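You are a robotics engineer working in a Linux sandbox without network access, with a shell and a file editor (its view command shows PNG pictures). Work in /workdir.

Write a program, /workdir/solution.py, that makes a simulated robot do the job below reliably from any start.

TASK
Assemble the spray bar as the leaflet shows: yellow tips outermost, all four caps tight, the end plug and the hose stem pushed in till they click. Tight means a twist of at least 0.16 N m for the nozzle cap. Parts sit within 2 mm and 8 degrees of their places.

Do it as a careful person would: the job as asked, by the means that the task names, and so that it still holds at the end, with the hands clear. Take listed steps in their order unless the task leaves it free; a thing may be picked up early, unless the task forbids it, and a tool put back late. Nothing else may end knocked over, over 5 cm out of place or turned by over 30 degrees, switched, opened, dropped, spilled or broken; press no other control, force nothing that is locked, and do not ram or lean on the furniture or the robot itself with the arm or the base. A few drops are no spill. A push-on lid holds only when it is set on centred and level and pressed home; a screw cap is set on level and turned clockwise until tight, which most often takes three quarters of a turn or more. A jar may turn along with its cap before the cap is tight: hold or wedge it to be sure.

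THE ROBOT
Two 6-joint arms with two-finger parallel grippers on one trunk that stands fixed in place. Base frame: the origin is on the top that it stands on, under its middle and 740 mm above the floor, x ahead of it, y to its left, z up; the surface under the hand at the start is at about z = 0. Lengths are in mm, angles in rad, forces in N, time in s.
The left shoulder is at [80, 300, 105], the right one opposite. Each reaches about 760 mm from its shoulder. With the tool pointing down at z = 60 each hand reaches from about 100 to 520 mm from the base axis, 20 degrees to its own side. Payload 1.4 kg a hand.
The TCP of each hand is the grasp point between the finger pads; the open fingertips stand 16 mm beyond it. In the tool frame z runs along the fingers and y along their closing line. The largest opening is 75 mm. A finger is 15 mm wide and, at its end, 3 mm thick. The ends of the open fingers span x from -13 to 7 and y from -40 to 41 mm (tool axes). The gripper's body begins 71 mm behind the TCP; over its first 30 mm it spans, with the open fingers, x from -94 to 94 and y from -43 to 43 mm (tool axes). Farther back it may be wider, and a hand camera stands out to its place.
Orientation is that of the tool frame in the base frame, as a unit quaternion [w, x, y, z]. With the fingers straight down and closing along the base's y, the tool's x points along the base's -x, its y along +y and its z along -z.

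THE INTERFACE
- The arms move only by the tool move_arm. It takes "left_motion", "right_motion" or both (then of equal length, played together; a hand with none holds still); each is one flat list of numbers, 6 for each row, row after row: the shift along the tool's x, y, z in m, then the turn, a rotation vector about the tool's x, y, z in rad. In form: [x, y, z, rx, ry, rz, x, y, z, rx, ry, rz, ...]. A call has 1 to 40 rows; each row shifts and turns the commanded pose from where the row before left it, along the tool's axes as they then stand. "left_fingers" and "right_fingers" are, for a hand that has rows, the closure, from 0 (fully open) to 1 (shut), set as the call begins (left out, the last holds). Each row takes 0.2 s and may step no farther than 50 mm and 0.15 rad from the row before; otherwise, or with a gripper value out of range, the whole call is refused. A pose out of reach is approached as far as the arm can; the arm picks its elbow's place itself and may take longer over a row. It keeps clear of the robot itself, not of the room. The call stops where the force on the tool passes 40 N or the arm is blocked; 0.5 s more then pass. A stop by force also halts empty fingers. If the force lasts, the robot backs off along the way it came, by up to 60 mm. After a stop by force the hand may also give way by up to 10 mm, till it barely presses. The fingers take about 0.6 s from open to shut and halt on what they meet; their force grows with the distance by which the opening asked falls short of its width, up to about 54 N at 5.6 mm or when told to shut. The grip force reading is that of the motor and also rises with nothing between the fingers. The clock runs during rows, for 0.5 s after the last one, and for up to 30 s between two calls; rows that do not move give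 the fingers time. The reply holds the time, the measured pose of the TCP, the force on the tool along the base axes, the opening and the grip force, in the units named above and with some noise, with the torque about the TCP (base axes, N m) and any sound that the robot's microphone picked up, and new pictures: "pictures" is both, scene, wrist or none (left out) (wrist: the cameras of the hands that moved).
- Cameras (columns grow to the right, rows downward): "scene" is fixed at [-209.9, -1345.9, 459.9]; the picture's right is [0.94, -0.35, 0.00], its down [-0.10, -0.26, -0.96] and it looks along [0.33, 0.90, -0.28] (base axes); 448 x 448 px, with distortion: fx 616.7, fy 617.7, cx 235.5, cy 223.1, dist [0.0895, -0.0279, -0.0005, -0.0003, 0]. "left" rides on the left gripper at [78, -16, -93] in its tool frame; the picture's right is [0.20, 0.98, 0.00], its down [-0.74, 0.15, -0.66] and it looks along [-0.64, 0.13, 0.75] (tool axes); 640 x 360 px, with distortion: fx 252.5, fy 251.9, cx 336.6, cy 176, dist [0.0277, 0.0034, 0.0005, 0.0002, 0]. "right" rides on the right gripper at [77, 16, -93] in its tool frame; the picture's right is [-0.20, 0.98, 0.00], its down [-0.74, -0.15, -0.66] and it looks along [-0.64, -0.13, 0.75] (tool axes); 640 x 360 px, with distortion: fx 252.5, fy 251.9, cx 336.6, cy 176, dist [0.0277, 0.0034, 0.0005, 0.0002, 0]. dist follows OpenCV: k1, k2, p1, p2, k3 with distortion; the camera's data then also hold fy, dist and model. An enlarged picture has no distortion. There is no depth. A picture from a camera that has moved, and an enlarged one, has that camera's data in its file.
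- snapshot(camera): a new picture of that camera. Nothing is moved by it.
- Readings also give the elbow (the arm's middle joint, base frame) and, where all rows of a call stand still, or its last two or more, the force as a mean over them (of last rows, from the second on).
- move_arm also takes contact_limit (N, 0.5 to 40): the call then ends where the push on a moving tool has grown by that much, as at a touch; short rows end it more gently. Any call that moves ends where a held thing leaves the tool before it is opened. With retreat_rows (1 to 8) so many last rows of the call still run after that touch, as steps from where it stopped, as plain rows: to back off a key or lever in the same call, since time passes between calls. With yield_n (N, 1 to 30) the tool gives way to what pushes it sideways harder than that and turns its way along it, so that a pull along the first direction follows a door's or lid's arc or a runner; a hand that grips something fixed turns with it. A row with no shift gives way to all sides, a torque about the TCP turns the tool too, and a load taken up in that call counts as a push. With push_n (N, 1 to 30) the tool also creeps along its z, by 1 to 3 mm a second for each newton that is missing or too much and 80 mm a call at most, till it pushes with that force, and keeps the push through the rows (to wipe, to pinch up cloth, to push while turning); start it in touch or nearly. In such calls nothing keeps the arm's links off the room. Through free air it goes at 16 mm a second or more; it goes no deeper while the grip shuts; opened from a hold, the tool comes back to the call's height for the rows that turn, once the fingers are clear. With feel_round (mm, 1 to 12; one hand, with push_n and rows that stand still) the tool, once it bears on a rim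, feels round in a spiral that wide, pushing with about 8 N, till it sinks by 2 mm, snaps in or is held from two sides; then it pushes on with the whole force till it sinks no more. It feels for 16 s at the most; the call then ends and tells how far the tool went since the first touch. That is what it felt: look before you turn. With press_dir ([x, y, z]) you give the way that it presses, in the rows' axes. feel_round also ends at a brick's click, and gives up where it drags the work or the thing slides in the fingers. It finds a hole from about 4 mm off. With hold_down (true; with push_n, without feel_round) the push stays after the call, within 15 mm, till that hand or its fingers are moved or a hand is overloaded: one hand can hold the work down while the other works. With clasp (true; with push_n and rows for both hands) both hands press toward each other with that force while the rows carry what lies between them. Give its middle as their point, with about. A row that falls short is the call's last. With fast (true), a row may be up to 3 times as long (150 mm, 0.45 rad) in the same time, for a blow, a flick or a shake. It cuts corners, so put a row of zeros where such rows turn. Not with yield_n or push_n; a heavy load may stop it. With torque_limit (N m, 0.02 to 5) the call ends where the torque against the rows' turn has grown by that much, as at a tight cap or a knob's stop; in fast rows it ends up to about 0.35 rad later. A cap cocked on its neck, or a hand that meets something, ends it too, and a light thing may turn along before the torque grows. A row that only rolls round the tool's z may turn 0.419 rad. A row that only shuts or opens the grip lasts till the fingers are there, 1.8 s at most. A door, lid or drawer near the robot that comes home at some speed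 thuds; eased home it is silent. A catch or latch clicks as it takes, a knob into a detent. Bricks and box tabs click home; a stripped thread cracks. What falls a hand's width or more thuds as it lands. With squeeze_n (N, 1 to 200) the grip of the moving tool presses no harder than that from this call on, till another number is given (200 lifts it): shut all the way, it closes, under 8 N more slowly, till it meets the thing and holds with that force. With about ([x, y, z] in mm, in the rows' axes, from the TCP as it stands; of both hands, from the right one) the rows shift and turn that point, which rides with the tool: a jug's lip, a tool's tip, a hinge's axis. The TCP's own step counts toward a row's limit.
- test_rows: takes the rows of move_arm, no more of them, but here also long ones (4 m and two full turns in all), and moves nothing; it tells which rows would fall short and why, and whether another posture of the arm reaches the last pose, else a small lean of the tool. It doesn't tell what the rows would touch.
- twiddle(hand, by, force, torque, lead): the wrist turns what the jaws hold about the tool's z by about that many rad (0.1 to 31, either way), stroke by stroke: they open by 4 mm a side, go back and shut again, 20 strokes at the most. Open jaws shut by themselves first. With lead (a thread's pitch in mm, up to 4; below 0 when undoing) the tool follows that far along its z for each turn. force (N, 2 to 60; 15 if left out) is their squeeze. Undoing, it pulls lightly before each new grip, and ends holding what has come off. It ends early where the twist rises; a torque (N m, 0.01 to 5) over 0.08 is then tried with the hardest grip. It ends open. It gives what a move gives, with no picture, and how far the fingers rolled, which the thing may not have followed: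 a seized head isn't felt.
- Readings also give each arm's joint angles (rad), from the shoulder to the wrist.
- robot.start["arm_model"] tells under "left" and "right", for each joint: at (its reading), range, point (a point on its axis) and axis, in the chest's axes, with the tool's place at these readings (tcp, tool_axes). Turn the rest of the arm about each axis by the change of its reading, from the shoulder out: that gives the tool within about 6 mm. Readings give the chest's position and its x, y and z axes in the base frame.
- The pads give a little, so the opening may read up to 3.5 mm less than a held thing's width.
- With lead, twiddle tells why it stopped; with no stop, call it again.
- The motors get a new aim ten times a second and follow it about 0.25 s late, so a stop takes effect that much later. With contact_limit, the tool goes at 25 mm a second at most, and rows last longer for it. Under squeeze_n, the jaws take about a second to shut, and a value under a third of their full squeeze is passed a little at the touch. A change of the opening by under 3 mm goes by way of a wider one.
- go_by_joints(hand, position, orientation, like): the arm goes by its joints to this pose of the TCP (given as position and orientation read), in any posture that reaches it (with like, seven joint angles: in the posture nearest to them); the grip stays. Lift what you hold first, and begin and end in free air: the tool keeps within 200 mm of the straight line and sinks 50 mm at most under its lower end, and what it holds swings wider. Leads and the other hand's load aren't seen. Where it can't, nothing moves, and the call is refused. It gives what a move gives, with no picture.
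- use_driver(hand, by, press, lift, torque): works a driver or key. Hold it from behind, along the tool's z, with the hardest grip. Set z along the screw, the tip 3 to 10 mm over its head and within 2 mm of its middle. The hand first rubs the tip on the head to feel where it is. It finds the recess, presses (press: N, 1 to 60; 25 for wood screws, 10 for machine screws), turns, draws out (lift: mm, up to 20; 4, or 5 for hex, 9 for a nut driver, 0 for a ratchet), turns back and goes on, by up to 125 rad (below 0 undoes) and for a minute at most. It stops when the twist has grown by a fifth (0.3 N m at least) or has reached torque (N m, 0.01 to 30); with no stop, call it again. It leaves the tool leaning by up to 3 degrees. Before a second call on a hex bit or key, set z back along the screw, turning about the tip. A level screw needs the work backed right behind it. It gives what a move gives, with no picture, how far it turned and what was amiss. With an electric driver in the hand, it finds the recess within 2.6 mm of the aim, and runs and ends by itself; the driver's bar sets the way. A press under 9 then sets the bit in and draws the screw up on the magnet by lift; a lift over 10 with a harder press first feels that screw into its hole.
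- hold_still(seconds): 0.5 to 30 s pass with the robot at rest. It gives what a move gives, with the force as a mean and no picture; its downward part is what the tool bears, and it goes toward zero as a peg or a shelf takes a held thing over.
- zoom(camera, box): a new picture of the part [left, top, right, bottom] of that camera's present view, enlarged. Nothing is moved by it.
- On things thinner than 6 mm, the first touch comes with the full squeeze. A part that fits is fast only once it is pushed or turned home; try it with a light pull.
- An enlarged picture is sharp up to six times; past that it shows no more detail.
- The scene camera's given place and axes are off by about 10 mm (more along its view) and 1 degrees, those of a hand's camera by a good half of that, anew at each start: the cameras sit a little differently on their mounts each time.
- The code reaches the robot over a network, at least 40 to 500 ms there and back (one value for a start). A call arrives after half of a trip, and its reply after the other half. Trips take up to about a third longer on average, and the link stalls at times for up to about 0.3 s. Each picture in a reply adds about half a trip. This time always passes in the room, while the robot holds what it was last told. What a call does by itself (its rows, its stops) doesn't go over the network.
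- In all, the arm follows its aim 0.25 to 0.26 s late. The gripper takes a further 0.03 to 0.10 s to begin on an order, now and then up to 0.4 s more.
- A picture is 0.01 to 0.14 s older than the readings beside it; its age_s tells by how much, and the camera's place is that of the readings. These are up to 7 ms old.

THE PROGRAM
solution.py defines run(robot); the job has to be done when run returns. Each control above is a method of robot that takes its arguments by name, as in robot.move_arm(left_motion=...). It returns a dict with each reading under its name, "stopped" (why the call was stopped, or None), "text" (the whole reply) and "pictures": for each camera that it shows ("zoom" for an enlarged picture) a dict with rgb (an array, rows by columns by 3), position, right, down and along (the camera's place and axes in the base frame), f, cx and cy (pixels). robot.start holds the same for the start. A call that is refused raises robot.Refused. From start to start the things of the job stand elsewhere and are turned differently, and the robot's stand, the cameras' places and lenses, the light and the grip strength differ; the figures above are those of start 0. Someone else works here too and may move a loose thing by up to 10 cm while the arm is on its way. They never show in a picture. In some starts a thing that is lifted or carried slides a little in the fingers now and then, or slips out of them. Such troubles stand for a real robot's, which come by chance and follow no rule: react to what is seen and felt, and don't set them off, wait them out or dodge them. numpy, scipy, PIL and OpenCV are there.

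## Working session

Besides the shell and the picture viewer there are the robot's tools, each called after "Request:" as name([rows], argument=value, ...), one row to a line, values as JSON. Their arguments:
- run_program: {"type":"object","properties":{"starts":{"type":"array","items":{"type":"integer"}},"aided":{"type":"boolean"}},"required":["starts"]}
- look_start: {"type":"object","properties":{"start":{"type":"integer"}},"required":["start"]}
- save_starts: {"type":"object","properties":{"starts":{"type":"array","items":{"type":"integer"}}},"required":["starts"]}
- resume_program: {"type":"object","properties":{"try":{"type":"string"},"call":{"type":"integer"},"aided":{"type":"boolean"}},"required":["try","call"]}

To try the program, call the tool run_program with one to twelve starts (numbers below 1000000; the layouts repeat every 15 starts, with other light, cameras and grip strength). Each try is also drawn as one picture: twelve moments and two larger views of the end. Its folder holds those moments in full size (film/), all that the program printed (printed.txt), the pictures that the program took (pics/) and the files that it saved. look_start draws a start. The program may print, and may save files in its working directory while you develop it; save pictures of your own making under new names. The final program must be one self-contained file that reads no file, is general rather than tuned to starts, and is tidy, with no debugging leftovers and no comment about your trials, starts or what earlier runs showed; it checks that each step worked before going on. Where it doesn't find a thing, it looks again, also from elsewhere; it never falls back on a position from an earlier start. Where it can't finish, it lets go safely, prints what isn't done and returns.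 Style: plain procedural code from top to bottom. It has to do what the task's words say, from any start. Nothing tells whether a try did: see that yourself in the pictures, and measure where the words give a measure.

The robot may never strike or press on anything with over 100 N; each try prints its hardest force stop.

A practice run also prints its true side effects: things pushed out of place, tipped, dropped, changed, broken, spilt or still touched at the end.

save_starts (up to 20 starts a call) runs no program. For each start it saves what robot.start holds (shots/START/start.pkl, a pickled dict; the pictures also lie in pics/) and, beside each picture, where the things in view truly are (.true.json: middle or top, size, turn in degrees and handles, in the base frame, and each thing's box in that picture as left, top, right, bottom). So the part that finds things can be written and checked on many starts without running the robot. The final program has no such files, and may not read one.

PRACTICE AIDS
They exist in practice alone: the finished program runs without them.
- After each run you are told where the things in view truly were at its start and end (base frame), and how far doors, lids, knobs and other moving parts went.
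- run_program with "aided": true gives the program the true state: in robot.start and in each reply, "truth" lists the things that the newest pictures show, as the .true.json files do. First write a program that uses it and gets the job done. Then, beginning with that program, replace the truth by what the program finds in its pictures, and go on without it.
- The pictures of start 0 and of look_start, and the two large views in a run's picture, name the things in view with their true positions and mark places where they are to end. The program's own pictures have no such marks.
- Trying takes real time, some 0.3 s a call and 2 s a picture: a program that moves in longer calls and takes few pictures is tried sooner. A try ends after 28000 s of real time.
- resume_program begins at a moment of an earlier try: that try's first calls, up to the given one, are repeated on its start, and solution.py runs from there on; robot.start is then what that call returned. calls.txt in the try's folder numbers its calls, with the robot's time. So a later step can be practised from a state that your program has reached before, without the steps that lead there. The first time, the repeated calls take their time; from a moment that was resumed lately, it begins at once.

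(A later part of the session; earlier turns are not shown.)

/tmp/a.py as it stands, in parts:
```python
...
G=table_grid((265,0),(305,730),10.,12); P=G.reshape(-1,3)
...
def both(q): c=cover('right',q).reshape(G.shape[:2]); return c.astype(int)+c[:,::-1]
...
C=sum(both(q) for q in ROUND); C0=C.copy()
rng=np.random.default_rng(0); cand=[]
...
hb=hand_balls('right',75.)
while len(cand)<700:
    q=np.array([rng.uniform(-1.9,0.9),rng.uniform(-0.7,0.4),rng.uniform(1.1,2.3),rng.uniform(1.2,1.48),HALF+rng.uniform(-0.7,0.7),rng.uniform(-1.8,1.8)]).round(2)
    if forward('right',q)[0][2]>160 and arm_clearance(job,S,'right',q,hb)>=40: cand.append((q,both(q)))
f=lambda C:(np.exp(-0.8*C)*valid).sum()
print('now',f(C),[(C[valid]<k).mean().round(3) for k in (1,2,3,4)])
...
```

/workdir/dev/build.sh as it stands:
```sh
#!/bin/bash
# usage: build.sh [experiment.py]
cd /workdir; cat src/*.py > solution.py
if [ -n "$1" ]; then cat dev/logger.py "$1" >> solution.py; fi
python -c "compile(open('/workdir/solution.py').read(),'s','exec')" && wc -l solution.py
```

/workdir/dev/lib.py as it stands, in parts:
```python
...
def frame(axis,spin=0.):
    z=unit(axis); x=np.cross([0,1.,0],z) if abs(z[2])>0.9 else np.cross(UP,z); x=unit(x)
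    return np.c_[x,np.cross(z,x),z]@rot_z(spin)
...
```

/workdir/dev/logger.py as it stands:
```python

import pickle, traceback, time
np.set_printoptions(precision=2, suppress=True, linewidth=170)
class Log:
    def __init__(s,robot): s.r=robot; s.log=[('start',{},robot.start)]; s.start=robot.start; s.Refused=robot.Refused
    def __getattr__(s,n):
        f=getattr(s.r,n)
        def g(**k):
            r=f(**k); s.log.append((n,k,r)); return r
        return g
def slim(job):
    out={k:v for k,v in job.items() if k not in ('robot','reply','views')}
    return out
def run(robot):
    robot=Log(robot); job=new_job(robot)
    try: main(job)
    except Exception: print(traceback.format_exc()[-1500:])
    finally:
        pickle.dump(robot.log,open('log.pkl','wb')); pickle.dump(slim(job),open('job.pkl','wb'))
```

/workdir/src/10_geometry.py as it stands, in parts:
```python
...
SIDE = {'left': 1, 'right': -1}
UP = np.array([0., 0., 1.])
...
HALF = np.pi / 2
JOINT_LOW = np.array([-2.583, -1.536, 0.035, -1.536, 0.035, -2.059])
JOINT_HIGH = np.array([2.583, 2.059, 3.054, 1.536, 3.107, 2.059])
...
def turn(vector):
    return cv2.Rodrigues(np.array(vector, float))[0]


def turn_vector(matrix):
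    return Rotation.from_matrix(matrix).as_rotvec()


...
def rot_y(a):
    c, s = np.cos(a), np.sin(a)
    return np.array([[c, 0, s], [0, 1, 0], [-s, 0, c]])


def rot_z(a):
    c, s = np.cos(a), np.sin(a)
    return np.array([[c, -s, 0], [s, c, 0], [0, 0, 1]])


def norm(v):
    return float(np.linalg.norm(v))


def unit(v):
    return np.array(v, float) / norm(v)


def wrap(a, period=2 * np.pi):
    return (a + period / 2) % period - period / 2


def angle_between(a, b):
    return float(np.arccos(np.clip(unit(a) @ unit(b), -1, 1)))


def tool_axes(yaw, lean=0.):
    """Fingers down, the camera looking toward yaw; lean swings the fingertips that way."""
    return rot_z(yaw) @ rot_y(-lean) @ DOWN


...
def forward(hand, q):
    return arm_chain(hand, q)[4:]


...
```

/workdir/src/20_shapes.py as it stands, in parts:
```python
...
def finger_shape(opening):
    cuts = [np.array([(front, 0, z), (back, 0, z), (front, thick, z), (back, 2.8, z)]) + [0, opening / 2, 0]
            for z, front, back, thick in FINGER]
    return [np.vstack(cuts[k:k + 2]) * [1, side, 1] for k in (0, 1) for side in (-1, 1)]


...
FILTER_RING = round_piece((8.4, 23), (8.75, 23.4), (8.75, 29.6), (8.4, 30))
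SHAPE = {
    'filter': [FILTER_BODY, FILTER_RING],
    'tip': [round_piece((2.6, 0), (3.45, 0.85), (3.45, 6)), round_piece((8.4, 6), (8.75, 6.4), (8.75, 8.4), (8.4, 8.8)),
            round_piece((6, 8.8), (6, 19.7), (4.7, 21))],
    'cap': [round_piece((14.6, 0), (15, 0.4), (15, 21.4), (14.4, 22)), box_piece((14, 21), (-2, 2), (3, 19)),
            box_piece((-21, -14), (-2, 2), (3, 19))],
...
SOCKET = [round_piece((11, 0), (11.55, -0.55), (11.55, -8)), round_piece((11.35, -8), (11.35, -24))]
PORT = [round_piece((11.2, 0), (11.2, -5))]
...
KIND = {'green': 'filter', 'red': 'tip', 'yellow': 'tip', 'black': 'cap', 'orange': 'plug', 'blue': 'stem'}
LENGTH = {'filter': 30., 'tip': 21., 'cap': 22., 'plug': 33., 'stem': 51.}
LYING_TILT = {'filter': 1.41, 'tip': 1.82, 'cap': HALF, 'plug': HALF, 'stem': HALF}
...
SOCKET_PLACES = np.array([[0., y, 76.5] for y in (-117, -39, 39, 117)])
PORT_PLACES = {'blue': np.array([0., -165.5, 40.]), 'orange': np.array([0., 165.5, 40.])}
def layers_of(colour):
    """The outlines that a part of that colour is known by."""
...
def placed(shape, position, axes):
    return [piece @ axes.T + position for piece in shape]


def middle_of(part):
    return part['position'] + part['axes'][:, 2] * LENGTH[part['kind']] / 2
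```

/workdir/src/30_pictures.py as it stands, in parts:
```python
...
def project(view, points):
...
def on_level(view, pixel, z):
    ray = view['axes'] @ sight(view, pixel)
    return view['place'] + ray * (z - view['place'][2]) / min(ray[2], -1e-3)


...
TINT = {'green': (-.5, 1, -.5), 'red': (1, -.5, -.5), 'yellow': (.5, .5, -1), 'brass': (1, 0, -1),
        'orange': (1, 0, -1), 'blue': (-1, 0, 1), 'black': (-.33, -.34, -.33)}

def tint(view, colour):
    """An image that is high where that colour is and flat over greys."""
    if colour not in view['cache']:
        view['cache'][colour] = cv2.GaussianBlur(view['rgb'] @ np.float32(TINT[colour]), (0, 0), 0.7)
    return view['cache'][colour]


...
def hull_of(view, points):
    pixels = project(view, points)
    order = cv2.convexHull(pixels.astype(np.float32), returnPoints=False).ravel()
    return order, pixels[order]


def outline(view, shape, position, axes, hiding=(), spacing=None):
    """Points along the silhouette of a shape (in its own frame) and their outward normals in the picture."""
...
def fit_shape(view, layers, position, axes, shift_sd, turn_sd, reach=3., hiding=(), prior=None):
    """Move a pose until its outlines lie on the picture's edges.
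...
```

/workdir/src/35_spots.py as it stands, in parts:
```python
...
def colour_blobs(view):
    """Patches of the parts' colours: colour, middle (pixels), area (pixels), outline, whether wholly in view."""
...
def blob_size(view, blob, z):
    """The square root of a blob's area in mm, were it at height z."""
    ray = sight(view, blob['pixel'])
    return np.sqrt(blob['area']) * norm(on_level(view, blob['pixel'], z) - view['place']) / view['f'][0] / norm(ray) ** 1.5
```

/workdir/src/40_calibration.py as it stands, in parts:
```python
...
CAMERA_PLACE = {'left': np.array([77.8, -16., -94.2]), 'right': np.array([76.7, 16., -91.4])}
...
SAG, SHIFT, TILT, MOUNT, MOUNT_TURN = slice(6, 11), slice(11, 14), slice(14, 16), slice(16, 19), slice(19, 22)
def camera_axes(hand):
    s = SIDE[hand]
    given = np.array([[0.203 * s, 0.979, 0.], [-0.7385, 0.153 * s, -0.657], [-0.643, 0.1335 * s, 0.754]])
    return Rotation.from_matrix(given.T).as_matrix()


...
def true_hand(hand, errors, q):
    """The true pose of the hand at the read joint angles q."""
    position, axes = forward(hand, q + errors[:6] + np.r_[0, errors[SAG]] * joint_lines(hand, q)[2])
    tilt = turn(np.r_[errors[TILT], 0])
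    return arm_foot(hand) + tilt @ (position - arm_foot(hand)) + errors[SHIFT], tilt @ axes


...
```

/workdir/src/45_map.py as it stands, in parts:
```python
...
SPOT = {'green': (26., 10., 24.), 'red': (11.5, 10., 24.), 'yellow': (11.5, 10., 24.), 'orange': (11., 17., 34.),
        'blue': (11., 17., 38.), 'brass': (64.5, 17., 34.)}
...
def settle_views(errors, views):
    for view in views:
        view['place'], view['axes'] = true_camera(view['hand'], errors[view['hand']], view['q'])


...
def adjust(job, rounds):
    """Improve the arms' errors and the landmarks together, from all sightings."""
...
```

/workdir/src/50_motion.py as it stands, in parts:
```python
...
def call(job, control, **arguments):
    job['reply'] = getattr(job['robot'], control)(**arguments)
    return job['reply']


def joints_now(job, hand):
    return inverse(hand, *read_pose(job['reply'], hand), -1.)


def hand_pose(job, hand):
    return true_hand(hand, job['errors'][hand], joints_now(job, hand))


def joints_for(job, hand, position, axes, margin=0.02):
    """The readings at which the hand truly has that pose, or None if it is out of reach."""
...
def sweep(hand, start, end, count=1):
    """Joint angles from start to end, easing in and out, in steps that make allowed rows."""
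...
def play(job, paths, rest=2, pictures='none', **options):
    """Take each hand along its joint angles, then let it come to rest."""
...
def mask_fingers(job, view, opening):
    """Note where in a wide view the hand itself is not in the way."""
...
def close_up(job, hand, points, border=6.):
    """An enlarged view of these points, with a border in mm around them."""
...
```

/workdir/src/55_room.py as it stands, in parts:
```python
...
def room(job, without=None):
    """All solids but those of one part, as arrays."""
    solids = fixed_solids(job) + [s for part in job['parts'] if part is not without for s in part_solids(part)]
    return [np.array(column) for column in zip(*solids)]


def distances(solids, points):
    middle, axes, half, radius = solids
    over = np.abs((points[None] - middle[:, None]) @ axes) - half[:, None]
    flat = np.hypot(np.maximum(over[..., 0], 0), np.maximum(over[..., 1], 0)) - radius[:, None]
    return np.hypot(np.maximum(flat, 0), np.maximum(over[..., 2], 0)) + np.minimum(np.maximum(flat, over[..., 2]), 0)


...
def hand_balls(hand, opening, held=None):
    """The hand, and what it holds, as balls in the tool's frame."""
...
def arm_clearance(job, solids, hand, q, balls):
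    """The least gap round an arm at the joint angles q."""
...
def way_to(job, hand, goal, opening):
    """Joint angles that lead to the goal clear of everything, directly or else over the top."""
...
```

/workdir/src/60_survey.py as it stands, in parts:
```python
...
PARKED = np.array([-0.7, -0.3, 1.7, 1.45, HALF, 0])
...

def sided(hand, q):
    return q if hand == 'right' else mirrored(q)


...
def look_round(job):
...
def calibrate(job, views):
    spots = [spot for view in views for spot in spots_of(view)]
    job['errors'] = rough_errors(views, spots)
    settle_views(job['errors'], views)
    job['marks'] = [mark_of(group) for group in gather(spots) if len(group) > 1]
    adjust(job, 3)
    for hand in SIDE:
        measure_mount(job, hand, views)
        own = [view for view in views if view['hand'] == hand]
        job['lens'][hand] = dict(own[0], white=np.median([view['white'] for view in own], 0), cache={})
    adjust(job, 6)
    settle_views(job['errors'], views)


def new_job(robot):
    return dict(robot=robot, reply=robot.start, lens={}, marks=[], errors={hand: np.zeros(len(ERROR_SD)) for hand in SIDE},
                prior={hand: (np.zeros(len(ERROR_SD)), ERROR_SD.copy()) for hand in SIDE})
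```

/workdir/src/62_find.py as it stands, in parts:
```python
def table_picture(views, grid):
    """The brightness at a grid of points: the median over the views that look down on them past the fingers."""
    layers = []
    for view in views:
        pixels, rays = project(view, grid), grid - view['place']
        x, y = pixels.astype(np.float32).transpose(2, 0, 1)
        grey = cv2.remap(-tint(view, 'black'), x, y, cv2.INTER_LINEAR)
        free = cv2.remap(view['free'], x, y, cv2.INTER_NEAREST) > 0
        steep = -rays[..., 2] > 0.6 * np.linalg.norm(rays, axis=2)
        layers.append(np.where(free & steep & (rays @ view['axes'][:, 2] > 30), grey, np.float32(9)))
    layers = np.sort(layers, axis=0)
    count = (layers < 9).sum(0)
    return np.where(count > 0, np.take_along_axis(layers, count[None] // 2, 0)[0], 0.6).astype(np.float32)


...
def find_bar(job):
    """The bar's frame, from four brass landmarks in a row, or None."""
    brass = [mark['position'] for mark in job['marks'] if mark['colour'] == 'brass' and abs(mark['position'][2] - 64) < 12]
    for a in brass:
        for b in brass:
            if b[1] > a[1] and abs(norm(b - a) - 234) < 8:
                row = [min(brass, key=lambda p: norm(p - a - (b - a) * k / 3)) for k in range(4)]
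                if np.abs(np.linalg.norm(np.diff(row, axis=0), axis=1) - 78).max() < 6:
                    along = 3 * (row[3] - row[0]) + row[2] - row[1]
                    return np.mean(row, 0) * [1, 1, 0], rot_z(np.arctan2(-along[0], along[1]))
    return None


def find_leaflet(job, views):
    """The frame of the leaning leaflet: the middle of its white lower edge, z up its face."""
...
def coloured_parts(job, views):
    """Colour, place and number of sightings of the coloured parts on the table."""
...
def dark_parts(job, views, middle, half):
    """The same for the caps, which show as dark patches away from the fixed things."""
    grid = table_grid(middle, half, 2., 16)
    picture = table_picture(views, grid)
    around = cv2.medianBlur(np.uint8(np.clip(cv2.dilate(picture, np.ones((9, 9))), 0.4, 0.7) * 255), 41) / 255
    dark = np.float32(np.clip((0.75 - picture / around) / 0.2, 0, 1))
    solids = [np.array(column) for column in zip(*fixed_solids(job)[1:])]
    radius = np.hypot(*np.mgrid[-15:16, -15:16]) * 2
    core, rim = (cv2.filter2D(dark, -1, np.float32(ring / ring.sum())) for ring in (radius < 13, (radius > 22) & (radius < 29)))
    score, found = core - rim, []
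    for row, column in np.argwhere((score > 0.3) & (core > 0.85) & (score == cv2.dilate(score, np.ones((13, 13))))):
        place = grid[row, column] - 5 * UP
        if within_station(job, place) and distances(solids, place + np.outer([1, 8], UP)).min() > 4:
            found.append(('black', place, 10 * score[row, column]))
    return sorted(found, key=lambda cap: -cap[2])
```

View /tmp/m.png

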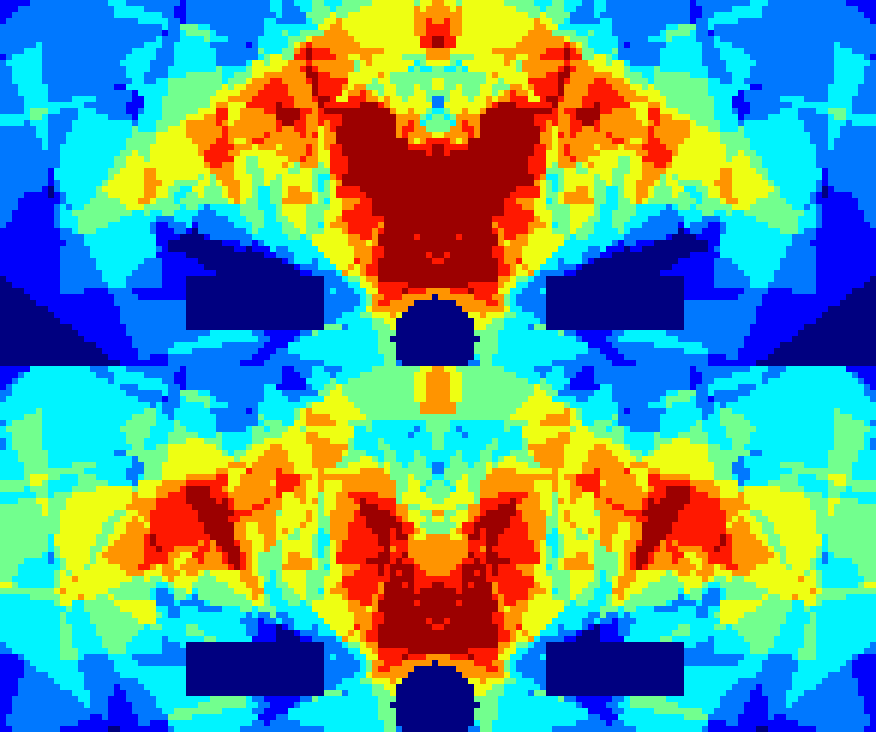

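```bash
cd /workdir && python - <<'E'
s=open('/tmp/a.py').read()
s=s[:s.index("f=lambda C")].replace("len(cand)<700","len(cand)<1500").replace("rng.uniform(-0.7,0.4),rng.uniform(1.1,2.3)","rng.uniform(-0.9,0.3),rng.uniform(1.3,2.5)")+'''
for q in ([-1.41,-0.13,1.36,1.38,1.3,1.79],[-1.57,-0.23,1.69,1.42,1.43,1.23],[-0.94,-0.22,1.58,1.21,1.21,1.6]): C=C+both(np.array(q))
W=valid*(1+4*((G[...,0]<200)&(abs(G[...,1])<480)))
f=lambda C:(np.exp(-1.2*C)*W).sum()
for i in range(3):
    q,c=min(cand,key=lambda x:f(C+x[1])); C=C+c; print(q,forward('right',q)[0],f(C),[(C[valid]<k).mean().round(3) for k in (1,2,3,4)],G[valid&(C<2)&(G[...,1]<0)][:,:2].astype(int).tolist()[:40:3])
'''
open('/tmp/b.py','w').write(s)
E
python /tmp/b.py
```

```text
[-1.41 -0.27  1.56  1.38  1.3   1.79] [ 189.28 -560.73  290.96] 411.6392200492696 [np.float64(0.0), np.float64(0.018), np.float64(0.111), np.float64(0.335)] [[-40, -590], [-40, -560], [-40, -530], [-40, -500], [-40, -470], [-30, -550], [-30, -520], [-30, -470], [-20, -530], [-20, -300], [-10, -520], [-10, -270], [0, -280], [0, -250]]
[ 0.86 -0.69  2.08  1.43  1.2   1.1 ] [  72.16 -137.5   201.65] 305.5388386464756 [np.float64(0.0), np.float64(0.012), np.float64(0.097), np.float64(0.313)] [[-40, -590], [-40, -560], [-40, -530], [-40, -500], [-40, -470], [-30, -550], [-30, -520], [-30, -470], [-20, -520], [0, -520], [130, -270], [530, -730], [540, -720], [550, -730]]
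[-0.7  -0.31  1.64  1.46  1.15  1.  ] [ 288.67 -359.61  267.21] 217.24844508655787 [np.float64(0.0), np.float64(0.008), np.float64(0.059), np.float64(0.24)] [[-40, -590], [-40, -560], [-40, -530], [-30, -560], [-30, -530], [-20, -530], [-10, -520], [110, -270], [540, -730], [550, -720], [560, -720], [560, -690]]
```

```bash
cd /workdir && python - <<'E'
s=open('src/60_survey.py').read()
a=s.index('ROUND = '); b=s.index('def sided')
s=s[:a]+'''ROUND = np.array([(-1.57, -0.23, 1.69, 1.42, 1.43, 1.23), (-1.41, -0.27, 1.56, 1.38, 1.3, 1.79),
                  (-1.5, -0.1, 1.6, 1.48, 0.97, 1.7), (-0.94, -0.22, 1.58, 1.21, 1.21, 1.6),
                  (-0.95, -0.1, 1.6, 1.48, 0.97, 1.7), (-0.7, -0.31, 1.64, 1.46, 1.15, 1.),
                  (-0.4, -0.1, 1.6, 1.48, 0.97, 1.7), (0.1, -0.1, 1.6, 1.48, 0.97, 1.7),
                  (0.55, -0.1, 1.6, 1.48, 0.97, 1.7), (0.95, -0.35, 1.9, 1.48, 1.12, 1.5),
                  (0.9, -0.35, 1.95, 1.45, 1.57, 0.5), (0.6, 0.1, 1.6, 1.35, 1.57, 0.),
                  (0.5, 0.35, 1.35, 1.25, 1.77, -0.8), (0.9, 0.1, 1.6, 1.3, 2.17, -1.7),
                  (0.4, 0.1, 1.6, 1.3, 2.17, -1.7), (-0.2, -0.3, 1.9, 1.45, 2.12, -1.6),
                  (-0.7, -0.3, 1.9, 1.45, 2.12, -1.6), (-0.3, 0., 1.6, 1.4, 1.57, 0.)])


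'''+s[b:]
s=s.replace("""    adjust(job, 6)
    settle_views(job['errors'], views)
""","""    adjust(job, 6)
    settle_views(job['errors'], views)
    for view in views:
        mask_fingers(job, view, 75.)
""")
s=s.replace("lens={}, marks=[], errors=","lens={}, marks=[], parts=[], held={hand: None for hand in SIDE},\n                errors=")
open('src/60_survey.py','w').write(s)
s=open('src/62_find.py').read()
s=s.replace("""        grey = cv2.remap(-tint(view, 'black'), x, y, cv2.INTER_LINEAR)
""","""        grey = cv2.remap(-tint(view, 'black'), x, y, cv2.INTER_LINEAR)
""")
s=s.replace("""    around = cv2.medianBlur(np.uint8(np.clip(cv2.dilate(picture, np.ones((9, 9))), 0.4, 0.7) * 255), 41) / 255
    dark = np.float32(np.clip((0.75 - picture / around) / 0.2, 0, 1))
""","""    around = cv2.medianBlur(np.uint8(np.clip(cv2.dilate(picture, np.ones((9, 9))), 0.4, 0.7) * 255), 41) / 255
    dark = np.float32(np.clip((0.66 - picture / around) / 0.14, 0, 1))
""")
open('src/62_find.py','w').write(s)
s=open('src/30_pictures.py').read()
s=s.replace("""'blue': (-1, 0, 1), 'black': (-.33, -.34, -.33)}""","""'blue': (-1, 0, 1)}""")
s=s.replace("""    \"\"\"An image that is high where that colour is and flat over greys.\"\"\"
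    if colour not in view['cache']:
        view['cache'][colour] = cv2.GaussianBlur(view['rgb'] @ np.float32(TINT[colour]), (0, 0), 0.7)
""","""    \"\"\"An image that is high where that colour is and flat over greys; for black, high where it is dark and dull.\"\"\"
    if colour not in view['cache']:
        rgb = cv2.GaussianBlur(view['rgb'], (0, 0), 0.7)
        view['cache'][colour] = rgb @ np.float32(TINT[colour]) if colour in TINT else rgb.min(2) - 2 * rgb.max(2)
""")
open('src/30_pictures.py','w').write(s)
E
cat > src/65_identify.py <<'E'


# ---------------------------------------------------------------- a part seen from close by

def pointing(axis, spin=0.):
    """Axes whose z lies along axis, with y level."""
    level = np.cross(UP, axis) if abs(unit(axis)[2]) < 0.999 else np.array([0., 1., 0.])
    return np.c_[np.cross(unit(level), unit(axis)), unit(level), unit(axis)] @ rot_z(spin)


def resting_poses(kind):
    """The ways that a part can rest on the table: its axes and the height of its origin."""
    attitudes = [] if kind in ('plug', 'stem') else [rot_z(a) @ rot_y(tilt) for tilt in (0, np.pi) for a in (
        np.arange(0, np.pi, np.pi / 8) if kind == 'cap' else [0])]
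    attitudes += [rot_z(a) @ rot_y(LYING_TILT[kind]) @ rot_z(HALF * (kind == 'cap')) for a in np.arange(0, 2 * np.pi, np.pi / 8)]
    return [(axes, -(np.vstack(SHAPE[kind]) @ axes[2]).min()) for axes in attitudes]


def silhouette(view, pieces):
    mask = np.zeros(view['rgb'].shape[:2], np.uint8)
    for piece in pieces:
        cv2.fillConvexPoly(mask, np.int32(np.round(hull_of(view, piece)[1])), 1)
    return mask > 0


def overlap(a, b):
    return (a & b).sum() / max((a | b).sum(), 1)


def patch_near(view, colour, place, reach):
    """The mask and middle of the patch of that colour which lies nearest to the line of sight to a place."""
    least, most = SPOT[colour][1:]
    blobs = [blob for blob in colour_blobs(view) if blob['colour'] == colour and 0.7 * least < blob_size(view, blob, place[2]) < most]
    blob = min(blobs, key=lambda b: norm(on_level(view, b['pixel'], place[2]) - place), default=None)
    if blob is None or norm(on_level(view, blob['pixel'], place[2]) - place) > reach:
        return None, None
    return cv2.fillPoly(np.zeros(view['rgb'].shape[:2], np.uint8), [np.int32(blob['contour'])], 1) > 0, blob['pixel']


def coloured_pose(view, colour, place, hiding):
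    """The pose of the coloured part near that place, standing or lying, or None."""
    mask, pixel = patch_near(view, colour, place, 30.)
    if mask is None:
        return None
    shape, guesses = layers_of(colour)[0][0], []
    for axes, height in resting_poses(KIND[colour]):
        middle = axes @ np.vstack(shape).mean(0)
        position = on_level(view, pixel, height + middle[2]) - middle
        drawn = np.argwhere(silhouette(view, placed(shape, position, axes)))
        if len(drawn):
            position = position + on_level(view, pixel, height + middle[2]) - on_level(view, drawn.mean(0)[::-1], height + middle[2])
            guesses.append((overlap(mask, silhouette(view, placed(shape, position, axes))), position, axes))
    fits = []
    for _, position, axes in sorted(guesses, key=lambda guess: -guess[0])[:4]:
        loose = (0.005, 0.005, 0.001) if abs(axes[2, 2]) > 0.9 else (0.3, 0.03, 0.03)
        fit = fit_shape(view, layers_of(colour), position, axes, 5., loose, 3., hiding)
        fit['score'] = fit['match'] + 2 * overlap(mask, silhouette(view, placed(shape, fit['position'], fit['axes'])))
        fits.append(fit)
    return max(fits, key=lambda fit: fit['score'], default=None)


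def cap_pose(view, place, hiding):
    """The pose of the cap near that place, or None."""
    fits = []
    for axes, height in resting_poses('cap')[:8]:
        fit = fit_shape(view, layers_of('black'), place * [1, 1, 0] + height * UP, axes, 5., (0.005, 0.005, 0.3), 6., hiding)
        fits.append(dict(fit, score=fit['match']))
    return max(fits, key=lambda fit: fit['score'])


def own_fingers(job, view):
    hand = view['hand']
    return placed(finger_shape(job['reply'][hand + '_width']), *true_hand(hand, job['errors'][hand], view['q']))


def ball_round(place, radius):
    return place + radius * np.vstack([np.eye(3), -np.eye(3)])


def examine(job, hand, part):
    """Find how the part lies; tell whether it was there."""
    place = middle_of(part)
    view = close_up(job, hand, ball_round(place, LENGTH[part['kind']] / 2 + 6), 14.)
    fingers = own_fingers(job, view)
    fit = cap_pose(view, place, fingers) if part['kind'] == 'cap' else coloured_pose(view, part['colour'], place, fingers)
    show(view, 'examine', fit and [(layers_of(part['colour']), fit)])  # DEV
    if fit is None or fit['match'] < 0.5:
        return False
    part.update(position=fit['position'], axes=fit['axes'], known=True)
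    return True


def refit(job, hand, part):
    """Measure again a part whose pose is nearly known; tell whether it was there."""
    view = close_up(job, hand, np.vstack(placed(SHAPE[part['kind']], part['position'], part['axes'])))
    fit = fit_shape(view, layers_of(part['colour']), part['position'], part['axes'], 3., (0.004, 0.004, 0.02), 3.5, own_fingers(job, view))
    show(view, 'refit', [(layers_of(part['colour']), fit)])  # DEV
    if fit['match'] > 0.5:
        part.update(position=fit['position'], axes=fit['axes'])
    return fit['match'] > 0.5
E
cat > src/70_plan.py <<'E'


# ---------------------------------------------------------------- planning a grip
# A grip is the pose of the tool in the part's frame: a spin about the part's axis and a lean about the closing line.

# Where along the part the fingers hold it, its width there, and how far toward its leading end they may reach.
HOLD = {'filter': (26.5, 17.5, 23.3), 'tip': (15., 12., 10.3), 'cap': (13., 30., 6.), 'plug': (24., 23., 16.), 'stem': (24., 23., 16.)}
FINGER_END = np.array([(5.4, 0, 16), (-6.3, 0, 16)])
SPINS = np.arange(24) * np.pi / 12


def is_upright(part):
    return part['axes'][2, 2] > 0.95


def tool_on(part, spin, lean):
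    """The pose of the tool that holds the part where it now is."""
    along, _, limit = HOLD[part['kind']]
    axes = tool_axes(spin, lean)
    position = along * UP - axes @ [0., 0., 11.]
    position += UP * max(0., limit - (FINGER_END @ axes.T + position)[:, 2].min())
    position, axes = part['position'] + part['axes'] @ position, part['axes'] @ axes
    ground = np.vstack(placed(SHAPE[part['kind']], part['position'], part['axes']))[:, 2].min()
    corners = np.vstack([FINGER_END + [0, side * (HOLD[part['kind']][1] / 2 + 6), 0] for side in (-1, 1)])
    return position + UP * max(0., ground + 1.8 - (corners @ axes.T + position)[:, 2].min()), axes


def relative(frame, pose):
    """A pose in the axes of a frame."""
    return (pose[0] - frame[0]) @ frame[1], frame[1].T @ pose[1]


def holding_at(in_hand, position, axes):
    """The pose of the tool that puts a held part at this pose."""
    tool = axes @ in_hand[1].T
    return position - tool @ in_hand[0], tool


def column_cost(job, solids, hand, poses, balls, least):
    """What speaks against taking the tool through these poses; infinite if it is out of reach or too tight."""
    path = []
    for position, axes in poses:
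        path.append(joints_for(job, hand, position, axes, 0.035))
        if path[-1] is None:
            return np.inf
    room_left = min(np.minimum(q - JOINT_LOW, JOINT_HIGH - q).min() for q in path)
    above_table = [column[1:] for column in solids]
    gap = min(arm_clearance(job, above_table, hand, q, balls) for q in path)
    lowest = (balls[:, :3] @ poses[0][1][2] + poses[0][0][2] - 1.25 * balls[:, 3]).min()
    if gap < least or lowest < 0:
        return np.inf
    return 4 * np.exp(-gap / 3) + np.exp(-gap / 12) + np.exp(-room_left / 0.06) + np.exp(-path[0][2] / 0.4) * 2


def sight_cost(solids, hand, pose, point):
    camera = pose[0] + pose[1] @ CAMERA_PLACE[hand]
    line = point + np.outer(np.arange(14, 110, 6), unit(camera - point))
    return 2 * np.clip(1 - distances(solids, line).min() / 7, 0, 1.5)


def opening_for(kind):
    return HOLD[kind][1] + (12. if kind != 'tip' else 13.)


def best_pick(job, solids, hand, part, lean, least):
    """The cost and spin of the best grip with that lean."""
    balls, best = hand_balls(hand, opening_for(part['kind'])), (np.inf, 0.)
    for spin in SPINS:
        position, axes = tool_on(part, spin, lean)
        wings = abs(wrap(spin, np.pi)) if part['kind'] == 'cap' and part['known'] else 0.
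        if axes[2, 2] > -0.6 or abs(axes[2, 1]) > 0.52 or wings > 0.55:
            continue
        cost = 3 * abs(axes[2, 1]) + wings
        if cost < best[0]:
            cost += column_cost(job, solids, hand, [(position + rise * UP, axes) for rise in (0, 12, 25, 45)], balls, least)
        if cost < best[0]:
            best = min(best, (cost + sight_cost(solids, hand, (position + 15 * UP, axes), middle_of(part) + 4 * UP), spin))
    return best


def setting_poses(goal, in_hand, spin):
    """The tool's poses from the seat of the part back to where it waits before going in."""
    axes = goal['axes'] @ rot_z(spin)
    return [holding_at(in_hand, goal['position'] + back * axes[:, 2], axes) for back in (0, goal['entry'] + 5, goal['entry'] + 18)]


def best_setting(job, solids, hand, kind, goal, in_hand, least):
    """The cost and spin of the best way to set a held part at its goal."""
    balls, best = hand_balls(hand, HOLD[kind][1] + 8), (np.inf, 0.)
    for spin in SPINS:
        poses = setting_poses(goal, in_hand, spin)
        level = abs(poses[0][1][2, 1])
        if poses[0][1][2, 2] > -0.25 or level > 0.52 or 2 * level > best[0]:
            continue
        cost = 2 * level + column_cost(job, solids, hand, [(poses[0][0] + 2 * goal['axes'][:, 2], poses[0][1])] + poses[1:], balls, least)
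        if cost < best[0]:
            best = min(best, (cost + sight_cost(solids, hand, poses[1], goal['position'] + (goal['entry'] + 4) * goal['axes'][:, 2]), spin))
    return best


def leans_for(part):
    """The leans worth trying, each with its cost, the cheapest first."""
    if is_upright(part):
        return [(3 * abs(lean - 0.15), lean) for lean in (0.15, 0.3, 0., 0.45, -0.2, 0.6)]
    tilt = angle_between(part['axes'][:, 2], UP)
    leans = [(abs(lean - 0.15), wrap(lean + side * tilt)) for side in (-1, 1) for lean in (0.15, 0.35, 0.55, 0.7, 0.8, -0.1, -0.3, -0.45, -0.58)]
    return sorted((2 * cost, lean) for cost, lean in leans)


def plan_move(job, part, goals, least=2.):
    """The cheapest way for one hand to take the part to one of the goals, or None."""
    solids, best = room(job, part), dict(cost=np.inf)
    for lean_cost, lean in leans_for(part):
        for hand in SIDE:
            if lean_cost >= best['cost']:
                continue
            cost, spin = best_pick(job, solids, hand, part, lean, least)
            in_hand = relative(tool_on(part, spin, lean), (part['position'], part['axes'] @ rot_z(spin)))
            for goal in goals:
                total = lean_cost + cost + norm(goal['position'] - part['position']) / 200
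                if total < best['cost']:
                    total += best_setting(job, solids, hand, part['kind'], goal, in_hand, least)[0]
                if total < best['cost']:
                    best = dict(cost=total, hand=hand, spin=spin, lean=lean, goal=goal)
    return best if best['cost'] < np.inf else None
E
cat > src/75_handle.py <<'E'


# ---------------------------------------------------------------- handling parts

def fingers_to(hand, opening):
    return {hand + '_fingers': float(np.clip(1 - opening / 75, 0, 1))}


def set_fingers(job, hand, opening, **options):
    call(job, 'move_arm', **{hand + '_motion': [0.] * 18}, **fingers_to(hand, opening), **options)


def line_to(job, hand, position, axes, step):
    """Joint angles along the straight line from the hand's pose to this one."""
    start, start_axes = hand_pose(job, hand)
    swing = turn_vector(axes @ start_axes.T)
    shares = np.linspace(0, 1, int(max(norm(position - start) / step, norm(swing) / 0.1)) + 2)[1:]
    path = [joints_for(job, hand, start + share * (position - start), turn(share * swing) @ start_axes, -0.15) for share in shares]
    return [joints_now(job, hand)] + [q for q in path if q is not None]


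def shift_by(job, hand, shift, step=8., **options):
    position, axes = hand_pose(job, hand)
    return play(job, {hand: line_to(job, hand, position + shift, axes, step)}, **options)


def run_up(job, hand, position, axes, way):
    """Joint angles that end at the pose with every joint moving as it will along way: no slack is left to take up."""
    goal, behind = (joints_for(job, hand, position - back * way, axes, -0.1) for back in (0, 8))
    if goal is None or behind is None:
        return None
    travel = np.where(goal - behind < -0.001, -1, 1) * np.maximum(np.abs(goal - behind), 0.013)
    return [goal - share * travel for share in (1, 1, 0.6, 0.3, 0.1, 0)]


def approach(job, hand, position, axes, way):
    tail = run_up(job, hand, position, axes, way)
    if tail:
        play(job, {hand: sweep(hand, joints_now(job, hand), tail[0]) + tail[1:]}, 3)
    return tail is not None


def travel(job, hand, position, axes, way, opening=None):
    """Go to a pose from anywhere, with the other arm out of the way."""
    other = 'left' if hand == 'right' else 'right'
    park(job, other)
    tail = run_up(job, hand, position, axes, way)
    if tail:
        width = max(job['reply'][hand + '_width'], opening or 0)
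        play(job, {hand: way_to(job, hand, tail[0], width) + tail[1:]}, 3, **(fingers_to(hand, opening) if opening else {}))
    return tail is not None


def park(job, hand):
    if np.abs(joints_now(job, hand) - sided(hand, PARKED)).max() > 0.1:
        play(job, {hand: way_to(job, hand, sided(hand, PARKED), job['reply'][hand + '_width'])})


def is_holding(job, hand, kind):
    return HOLD[kind][1] - 7 < job['reply'][hand + '_width'] < HOLD[kind][1] + 14


def take(job, part, plan):
    """From above the part: line up, go down, grip and lift. Tells whether the part is in the hand."""
    hand, kind = plan['hand'], part['kind']
    wanted = lambda: tool_on(part, plan['spin'], plan['lean'])
    top = np.vstack(placed(SHAPE[kind], part['position'], part['axes']))[:, 2].max()
    rise = top + 4 - (FINGER_END @ wanted()[1].T + wanted()[0])[:, 2].min()
    for _ in range(4):
        approach(job, hand, wanted()[0] + rise * UP, wanted()[1], -UP)
        if not refit(job, hand, part):
            return False
        miss = wanted()[0] - hand_pose(job, hand)[0]
        note('  pick miss', miss + rise * UP)  # DEV
        if norm(miss[:2]) < 1.:
            break
    shift_by(job, hand, miss * UP, 3., rest=3, contact_limit=20)
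    if not refit(job, hand, part):
        shift_by(job, hand, rise * UP)
        return False
    note('  at grip', wanted()[0] - hand_pose(job, hand)[0], job['reply']['stopped'], job['reply'][hand + '_force'])  # DEV
    position, axes = relative(hand_pose(job, hand), (part['position'], part['axes'] @ rot_z(plan['spin'] * (kind in ('filter', 'tip')))))
    part['in hand'] = position - [0, position[1] + HOLD[kind][0] * axes[1, 2], 0], axes
    set_fingers(job, hand, 0, squeeze_n=30)
    note('  gripped', job['reply'][hand + '_width'], job['reply'][hand + '_finger_force'])  # DEV
    job['held'][hand] = part
    shift_by(job, hand, 45 * UP, 6.)
    return is_holding(job, hand, kind)


def measure_held(job, view, part):
    """Measure how the part sits between the fingers; tell how well the picture bears that out."""
    hand = view['hand']
    errors = job['errors'][hand]
    own = dict(view, place=CAMERA_PLACE[hand] + errors[MOUNT], axes=turn(errors[MOUNT_TURN]) @ camera_axes(hand))
    fit = fit_shape(own, layers_of(part['colour']), *part['in hand'], (1., 1., 1.5), (0.01, 0.02, 0.1), 3.,
                    finger_shape(job['reply'][hand + '_width']))
    show(own, 'held', [(layers_of(part['colour']), fit)], finger_shape(job['reply'][hand + '_width']))  # DEV
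    note('  held', fit['position'] - part['in hand'][0], np.degrees(turn_vector(part['in hand'][1].T @ fit['axes'])), round(fit['match'], 2), round(fit['seen']))  # DEV
    if fit['match'] > 0.5:
        part['in hand'] = fit['position'], fit['axes']
    return fit['match']


def held_pose(job, view, part):
    position, axes = true_hand(view['hand'], job['errors'][view['hand']], view['q'])
    return position + axes @ part['in hand'][0], axes @ part['in hand'][1]


def survey_goal(job, hand, part, goal):
    """One picture of the held part and its goal; returns the part's pose, or None if either isn't made out."""
    position, axes = hand_pose(job, hand)
    own = placed(SHAPE[part['kind']], position + axes @ part['in hand'][0], axes @ part['in hand'][1])
    target = [piece for layer in goal['layers'] for piece in placed(layer[0][:1], goal['position'], goal['axes'])]
    view = close_up(job, hand, np.vstack(own + target), 5.)
    if measure_held(job, view, part) < 0.5:
        return None
    pose = held_pose(job, view, part)
    hiding = placed(SHAPE[part['kind']], *pose) + own_fingers(job, view)
    fit = fit_shape(view, goal['layers'], goal['position'], goal['axes'], 3., 0.001, 4., hiding)
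    show(view, 'goal', [(goal['layers'], fit)], hiding)  # DEV
    note('  goal', fit['position'], round(fit['match'], 2), round(fit['seen']), np.sqrt(np.linalg.eigvalsh(np.linalg.inv(fit['info'] + 1e-6 * np.eye(3)))))  # DEV
    if fit['match'] < 0.5:
        return None
    goal['position'] = fit['position']
    return pose


def line_up(job, hand, part, goal, gap):
    """Bring the held part onto the goal's axis, gap before it enters. Returns how far it is from its seat, or None."""
    out = goal['axes'][:, 2]
    for tries_left in range(5, -1, -1):
        pose = survey_goal(job, hand, part, goal)
        if pose is None:
            return None
        offset = pose[0] - goal['position']
        aside, askew = offset - out * (offset @ out), np.cross(pose[1][:, 2], out)
        note('  aside', aside, 'gap', round(offset @ out - goal['entry'], 1), 'askew', round(np.degrees(norm(askew)), 1))  # DEV
        if not tries_left or (norm(aside) < 0.4 and norm(askew) < 0.025 and offset @ out < goal['entry'] + gap + 3):
            return offset @ out
        position, axes = hand_pose(job, hand)
        swing = turn(askew)
        approach(job, hand, goal['position'] + out * (goal['entry'] + gap) + swing @ (position - pose[0]), swing @ axes, -out)


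def goal_for(job, kind, place):
    """The seat of a part: its pose there, how deep it goes in, and the outlines that mark the spot in its own frame."""
    origin, axes = job['bar']
    if kind in ('plug', 'stem'):
        out = axes @ [0, np.sign(PORT_PLACES[place][1]), 0]
        return dict(place=place, position=origin + axes @ PORT_PLACES[place] - 13 * out, axes=pointing(out), entry=13.,
                    layers=[(placed(PORT, 13 * UP, np.eye(3)), place, 0, 14)])
    sunk, entry = {'filter': (23., 23.), 'tip': (-1., 6.), 'cap': (9.7, 31.7)}[kind]
    layers = [(placed(SOCKET, sunk * UP, np.eye(3)), 'brass', sunk - 17, sunk + 1)]
    if kind != 'filter':
        layers.append((placed([FILTER_RING], (sunk - 23) * UP, np.eye(3)), 'green', sunk - 1, sunk + (8 if kind == 'tip' else 5)))
    return dict(place=place, position=origin + axes @ SOCKET_PLACES[place] - sunk * UP, axes=np.eye(3), entry=entry, layers=layers)
E
cat >> dev/logger.py <<'E'
NOTES=[]; SHOWN=[0]; JOB=[None]
def note(*a): NOTES.append('%d '%(len(JOB[0]['robot'].log)-1)+' '.join(str(x) for x in a)); open('notes.txt','a').write(NOTES[-1]+'\n')
def show(view,name,fits,hiding=()):
    im=np.ascontiguousarray(np.clip(view['rgb']**0.8*255,0,255).astype(np.uint8)); t=''
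    for layers,fit in fits or []:
        t+=' %.2f'%fit['match']
        for sh,col,lo,hi in layers:
            p,_=outline(view,sh,fit['position'],fit['axes'],hiding); p=p[(p[:,2]>=lo)&(p[:,2]<=hi)]
            for u in project(view,p@fit['axes'].T+fit['position']): cv2.circle(im,tuple(np.round(u*8).astype(int).tolist()),12,(255,0,255),-1,cv2.LINE_AA,3)
    n=len(JOB[0]['robot'].log)-1
    cv2.putText(im,'%d %s%s'%(n,name,t),(5,25),0,0.9,(255,0,255),2); SHOWN[0]+=1
    cv2.imwrite('dbg_%03d_%03d_%s.jpg'%(SHOWN[0],n,name),im[...,::-1])
E
sed -i 's/robot=Log(robot); job=new_job(robot)/robot=Log(robot); job=new_job(robot); JOB[0]=job/' dev/logger.py
cat > dev/e2.py <<'E'
def add_parts(job,V):
    C=coloured_parts(job,V)+dark_parts(job,V,job['bar'][0]+[-60,0,0],(360,580))[:4]
    for colour,place,n in C:
        kind=KIND[colour]; axes=np.eye(3) if kind not in ('plug','stem') else pointing([0,1 if kind=='plug' else -1,0])
        pos=place*[1,1,0] if kind not in ('plug','stem') else place*[1,1,0]+10*UP-axes[:,2]*LENGTH[kind]/2
        job['parts'].append(dict(kind=kind,colour=colour,position=pos,axes=axes,known=False,place=None)); note(colour,place,n)
def tr(job,name):
    return [(t['centre'],t['tilt'],t['yaw']) for t in job['reply'].get('truth',[]) if t['name']==name and t['centre'][2]>25]
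def main(job):
    V=look_round(job); calibrate(job,V); job['bar']=find_bar(job); job['leaflet']=find_leaflet(job,V); add_parts(job,V)
    for kind,colours in (('filter',('green',)),('tip',('red','yellow'))):
        free=[0,1,2,3] if kind=='filter' else [p['place'] for p in job['parts'] if p['place'] is not None]
        for part in sorted([p for p in job['parts'] if p['colour'] in colours],key=lambda p:-abs(p['position'][1]-job['bar'][0][1]))[:3]:
            t=time.time(); plan=plan_move(job,part,[goal_for(job,kind,k) for k in free]); 
            if not plan: note('no plan',part['position']); continue
            note(kind,part['position'],{k:v for k,v in plan.items() if k!='goal'},plan['goal']['place'],round(time.time()-t,1)); h=plan['hand']; goal=plan['goal']
            p,R=tool_on(part,plan['spin'],plan['lean']); travel(job,h,p+40*UP,R,-UP,opening_for(kind))
            old=part['position']
            if not examine(job,h,part): note('not there'); continue
            note(' examined',part['position']-old,part['axes'][2,2])
            if not is_upright(part): continue
            if not take(job,part,plan): note('take failed'); set_fingers(job,h,40); job['held'][h]=None; continue
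            c,spin=best_setting(job,room(job,part),h,kind,goal,part['in hand'],0.)
            travel(job,h,*setting_poses(goal,part['in hand'],spin)[2],-UP)
            d=line_up(job,h,part,goal,5.)
            if d is None: note('line up failed'); return
            p0=hand_pose(job,h)[0]
            for dd in (d-goal['entry']+3,goal['entry']-3,3):
                r=shift_by(job,h,-dd*UP,2.5,rest=3,contact_limit=15); note('  push',round(dd,1),hand_pose(job,h)[0]-p0,r['stopped'],r[h+'_force'],r[h+'_mean force'] if h+'_mean force' in r else '',[l for l in r['text'].split('\n') if 'sound' in l or 'hear' in l])
            pose=survey_goal(job,h,part,goal)
            if pose: note('  seated',pose[0]-goal['position'])
            set_fingers(job,h,HOLD[kind][1]+10); job['held'][h]=None
            part.update(position=goal['position'],axes=np.eye(3),place=goal['place']); free.remove(goal['place'])
            shift_by(job,h,25*UP,5.,rest=3,pictures='wrist'); ok=refit(job,h,part); g=dict(goal)
            note('  after',ok,part['position']-goal['position'],tr(job,'tip filter' if kind=='filter' else 'spray tip'))
    for h in SIDE: park(job,h)
E
dev/build.sh dev/e2.py
```

```text
1377 solution.py
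```

Request:
run_program(starts=[7,10], aided=true)

```text
start 7: the program ran to its end; ended at 256 s after 78 calls; force stops 0; side effects: none; picture: runs/010_start7/film.png
truly, at the start (base frame, mm): tip filter middle [463.0, -80.0, 15.0], turned -7.0 degrees; spray tip middle [430.0, -232.0, 11.0], turned 43.0 degrees; tip filter middle [274.0, -59.0, 15.0], turned -130.0 degrees; spray tip middle [248.0, 107.0, 11.0], turned 116.0 degrees; tip filter middle [127.0, -110.0, 15.0], turned -11.0 degrees; spray tip middle [293.0, -123.0, 11.0], turned -55.0 degrees; tip filter middle [122.0, 49.0, 15.0], turned -163.0 degrees; spray tip middle [61.0, -151.0, 11.0], turned 108.0 degrees; nozzle cap middle [462.0, 285.0, 11.0], turned -74.0 degrees; nozzle cap middle [163.0, -37.0, 11.0], turned 130.0 degrees; end plug middle [242.0, 258.0, 10.0], turned -88.0 degrees; hose stem middle [510.0, -279.0, 10.0], turned 162.0 degrees; spray bar leaflet middle [610.0, -17.0, 133.0], turned -92.0 degrees
truly, at the end (base frame, mm): tip filter middle [463.0, -80.0, 15.0], turned -7.0 degrees; spray tip middle [341.0, -21.0, 89.0], turned -85.0 degrees; tip filter middle [274.0, -59.0, 15.0], turned -130.0 degrees; spray tip middle [248.0, 107.0, 11.0], turned 116.0 degrees; tip filter middle [127.0, -110.0, 15.0], turned -11.0 degrees; spray tip middle [293.0, -123.0, 11.0], turned -55.0 degrees; tip filter middle [340.0, -21.0, 69.0], turned -103.0 degrees; spray tip middle [61.0, -151.0, 11.0], turned 108.0 degrees; nozzle cap middle [462.0, 285.0, 11.0], turned -74.0 degrees; nozzle cap middle [163.0, -37.0, 11.0], turned 130.0 degrees; nozzle cap middle [281.0, -378.0, 11.0], turned -95.0 degrees; nozzle cap middle [510.0, -412.0, 11.0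], turned 69.0 degrees; end plug middle [242.0, 258.0, 10.0], turned -88.0 degrees; hose stem middle [510.0, -279.0, 10.0], turned 162.0 degrees; clear strainer dome middle [230.0, -760.0, 29.0], turned -90.0 degrees; blue ring nut middle [320.0, -740.0, 9.0], turned -90.0 degrees

start 10: the program ran to its end; ended at 222 s after 81 calls; force stops 0; side effects: none; picture: runs/010_start10/film.png
truly, at the start (base frame, mm): tip filter middle [263.0, -86.0, 15.0], turned -14.0 degrees; spray tip middle [263.0, 259.0, 11.0], turned 22.0 degrees; tip filter middle [271.0, 57.0, 15.0], turned 143.0 degrees; spray tip middle [389.0, -174.0, 11.0], turned -161.0 degrees; tip filter middle [219.0, 350.0, 15.0], turned -42.0 degrees; spray tip middle [412.0, 147.0, 11.0], turned -125.0 degrees; tip filter middle [161.0, -163.0, 15.0], turned -129.0 degrees; spray tip middle [118.0, -5.0, 11.0], turned -155.0 degrees; nozzle cap middle [197.0, 423.0, 11.0], turned 15.0 degrees; nozzle cap middle [422.0, 212.0, 11.0], turned 3.0 degrees; nozzle cap middle [427.0, -4.0, 11.0], turned 106.0 degrees; nozzle cap middle [322.0, -325.0, 11.0], turned 158.0 degrees; end plug middle [279.0, 329.0, 10.0], turned -124.0 degrees; hose stem middle [517.0, -218.0, 10.0], turned 107.0 degrees; spray bar leaflet middle [611.0, 84.0, 133.0], turned -90.0 degrees; clogged screen middle [410.0, -640.0, 25.0], turned -90.0 degrees
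truly, at the end (base frame, mm): spray tip middle [340.0, 158.0, 89.0], turned -8.0 degrees; tip filter middle [271.0, 57.0, 15.0], turned 143.0 degrees; spray tip middle [389.0, -174.0, 11.0], turned -161.0 degrees; tip filter middle [340.0, 157.0, 69.0], turned -27.0 degrees; spray tip middle [412.0, 147.0, 11.0], turned -125.0 degrees; spray tip middle [118.0, -5.0, 11.0], turned -155.0 degrees; nozzle cap middle [197.0, 423.0, 11.0], turned 15.0 degrees; nozzle cap middle [422.0, 212.0, 11.0], turned 3.0 degrees; nozzle cap middle [427.0, -4.0, 11.0], turned 106.0 degrees; nozzle cap middle [322.0, -325.0, 11.0], turned 158.0 degrees; end plug middle [279.0, 329.0, 10.0], turned -124.0 degrees; hose stem middle [517.0, -218.0, 10.0], turned 107.0 degrees; clear strainer dome middle [230.0, -660.0, 29.0], turned -90.0 degrees; blue ring nut middle [320.0, -640.0, 9.0], turned -90.0 degrees; clogged screen middle [410.0, -640.0, 25.0], turned -90.0 degrees
```

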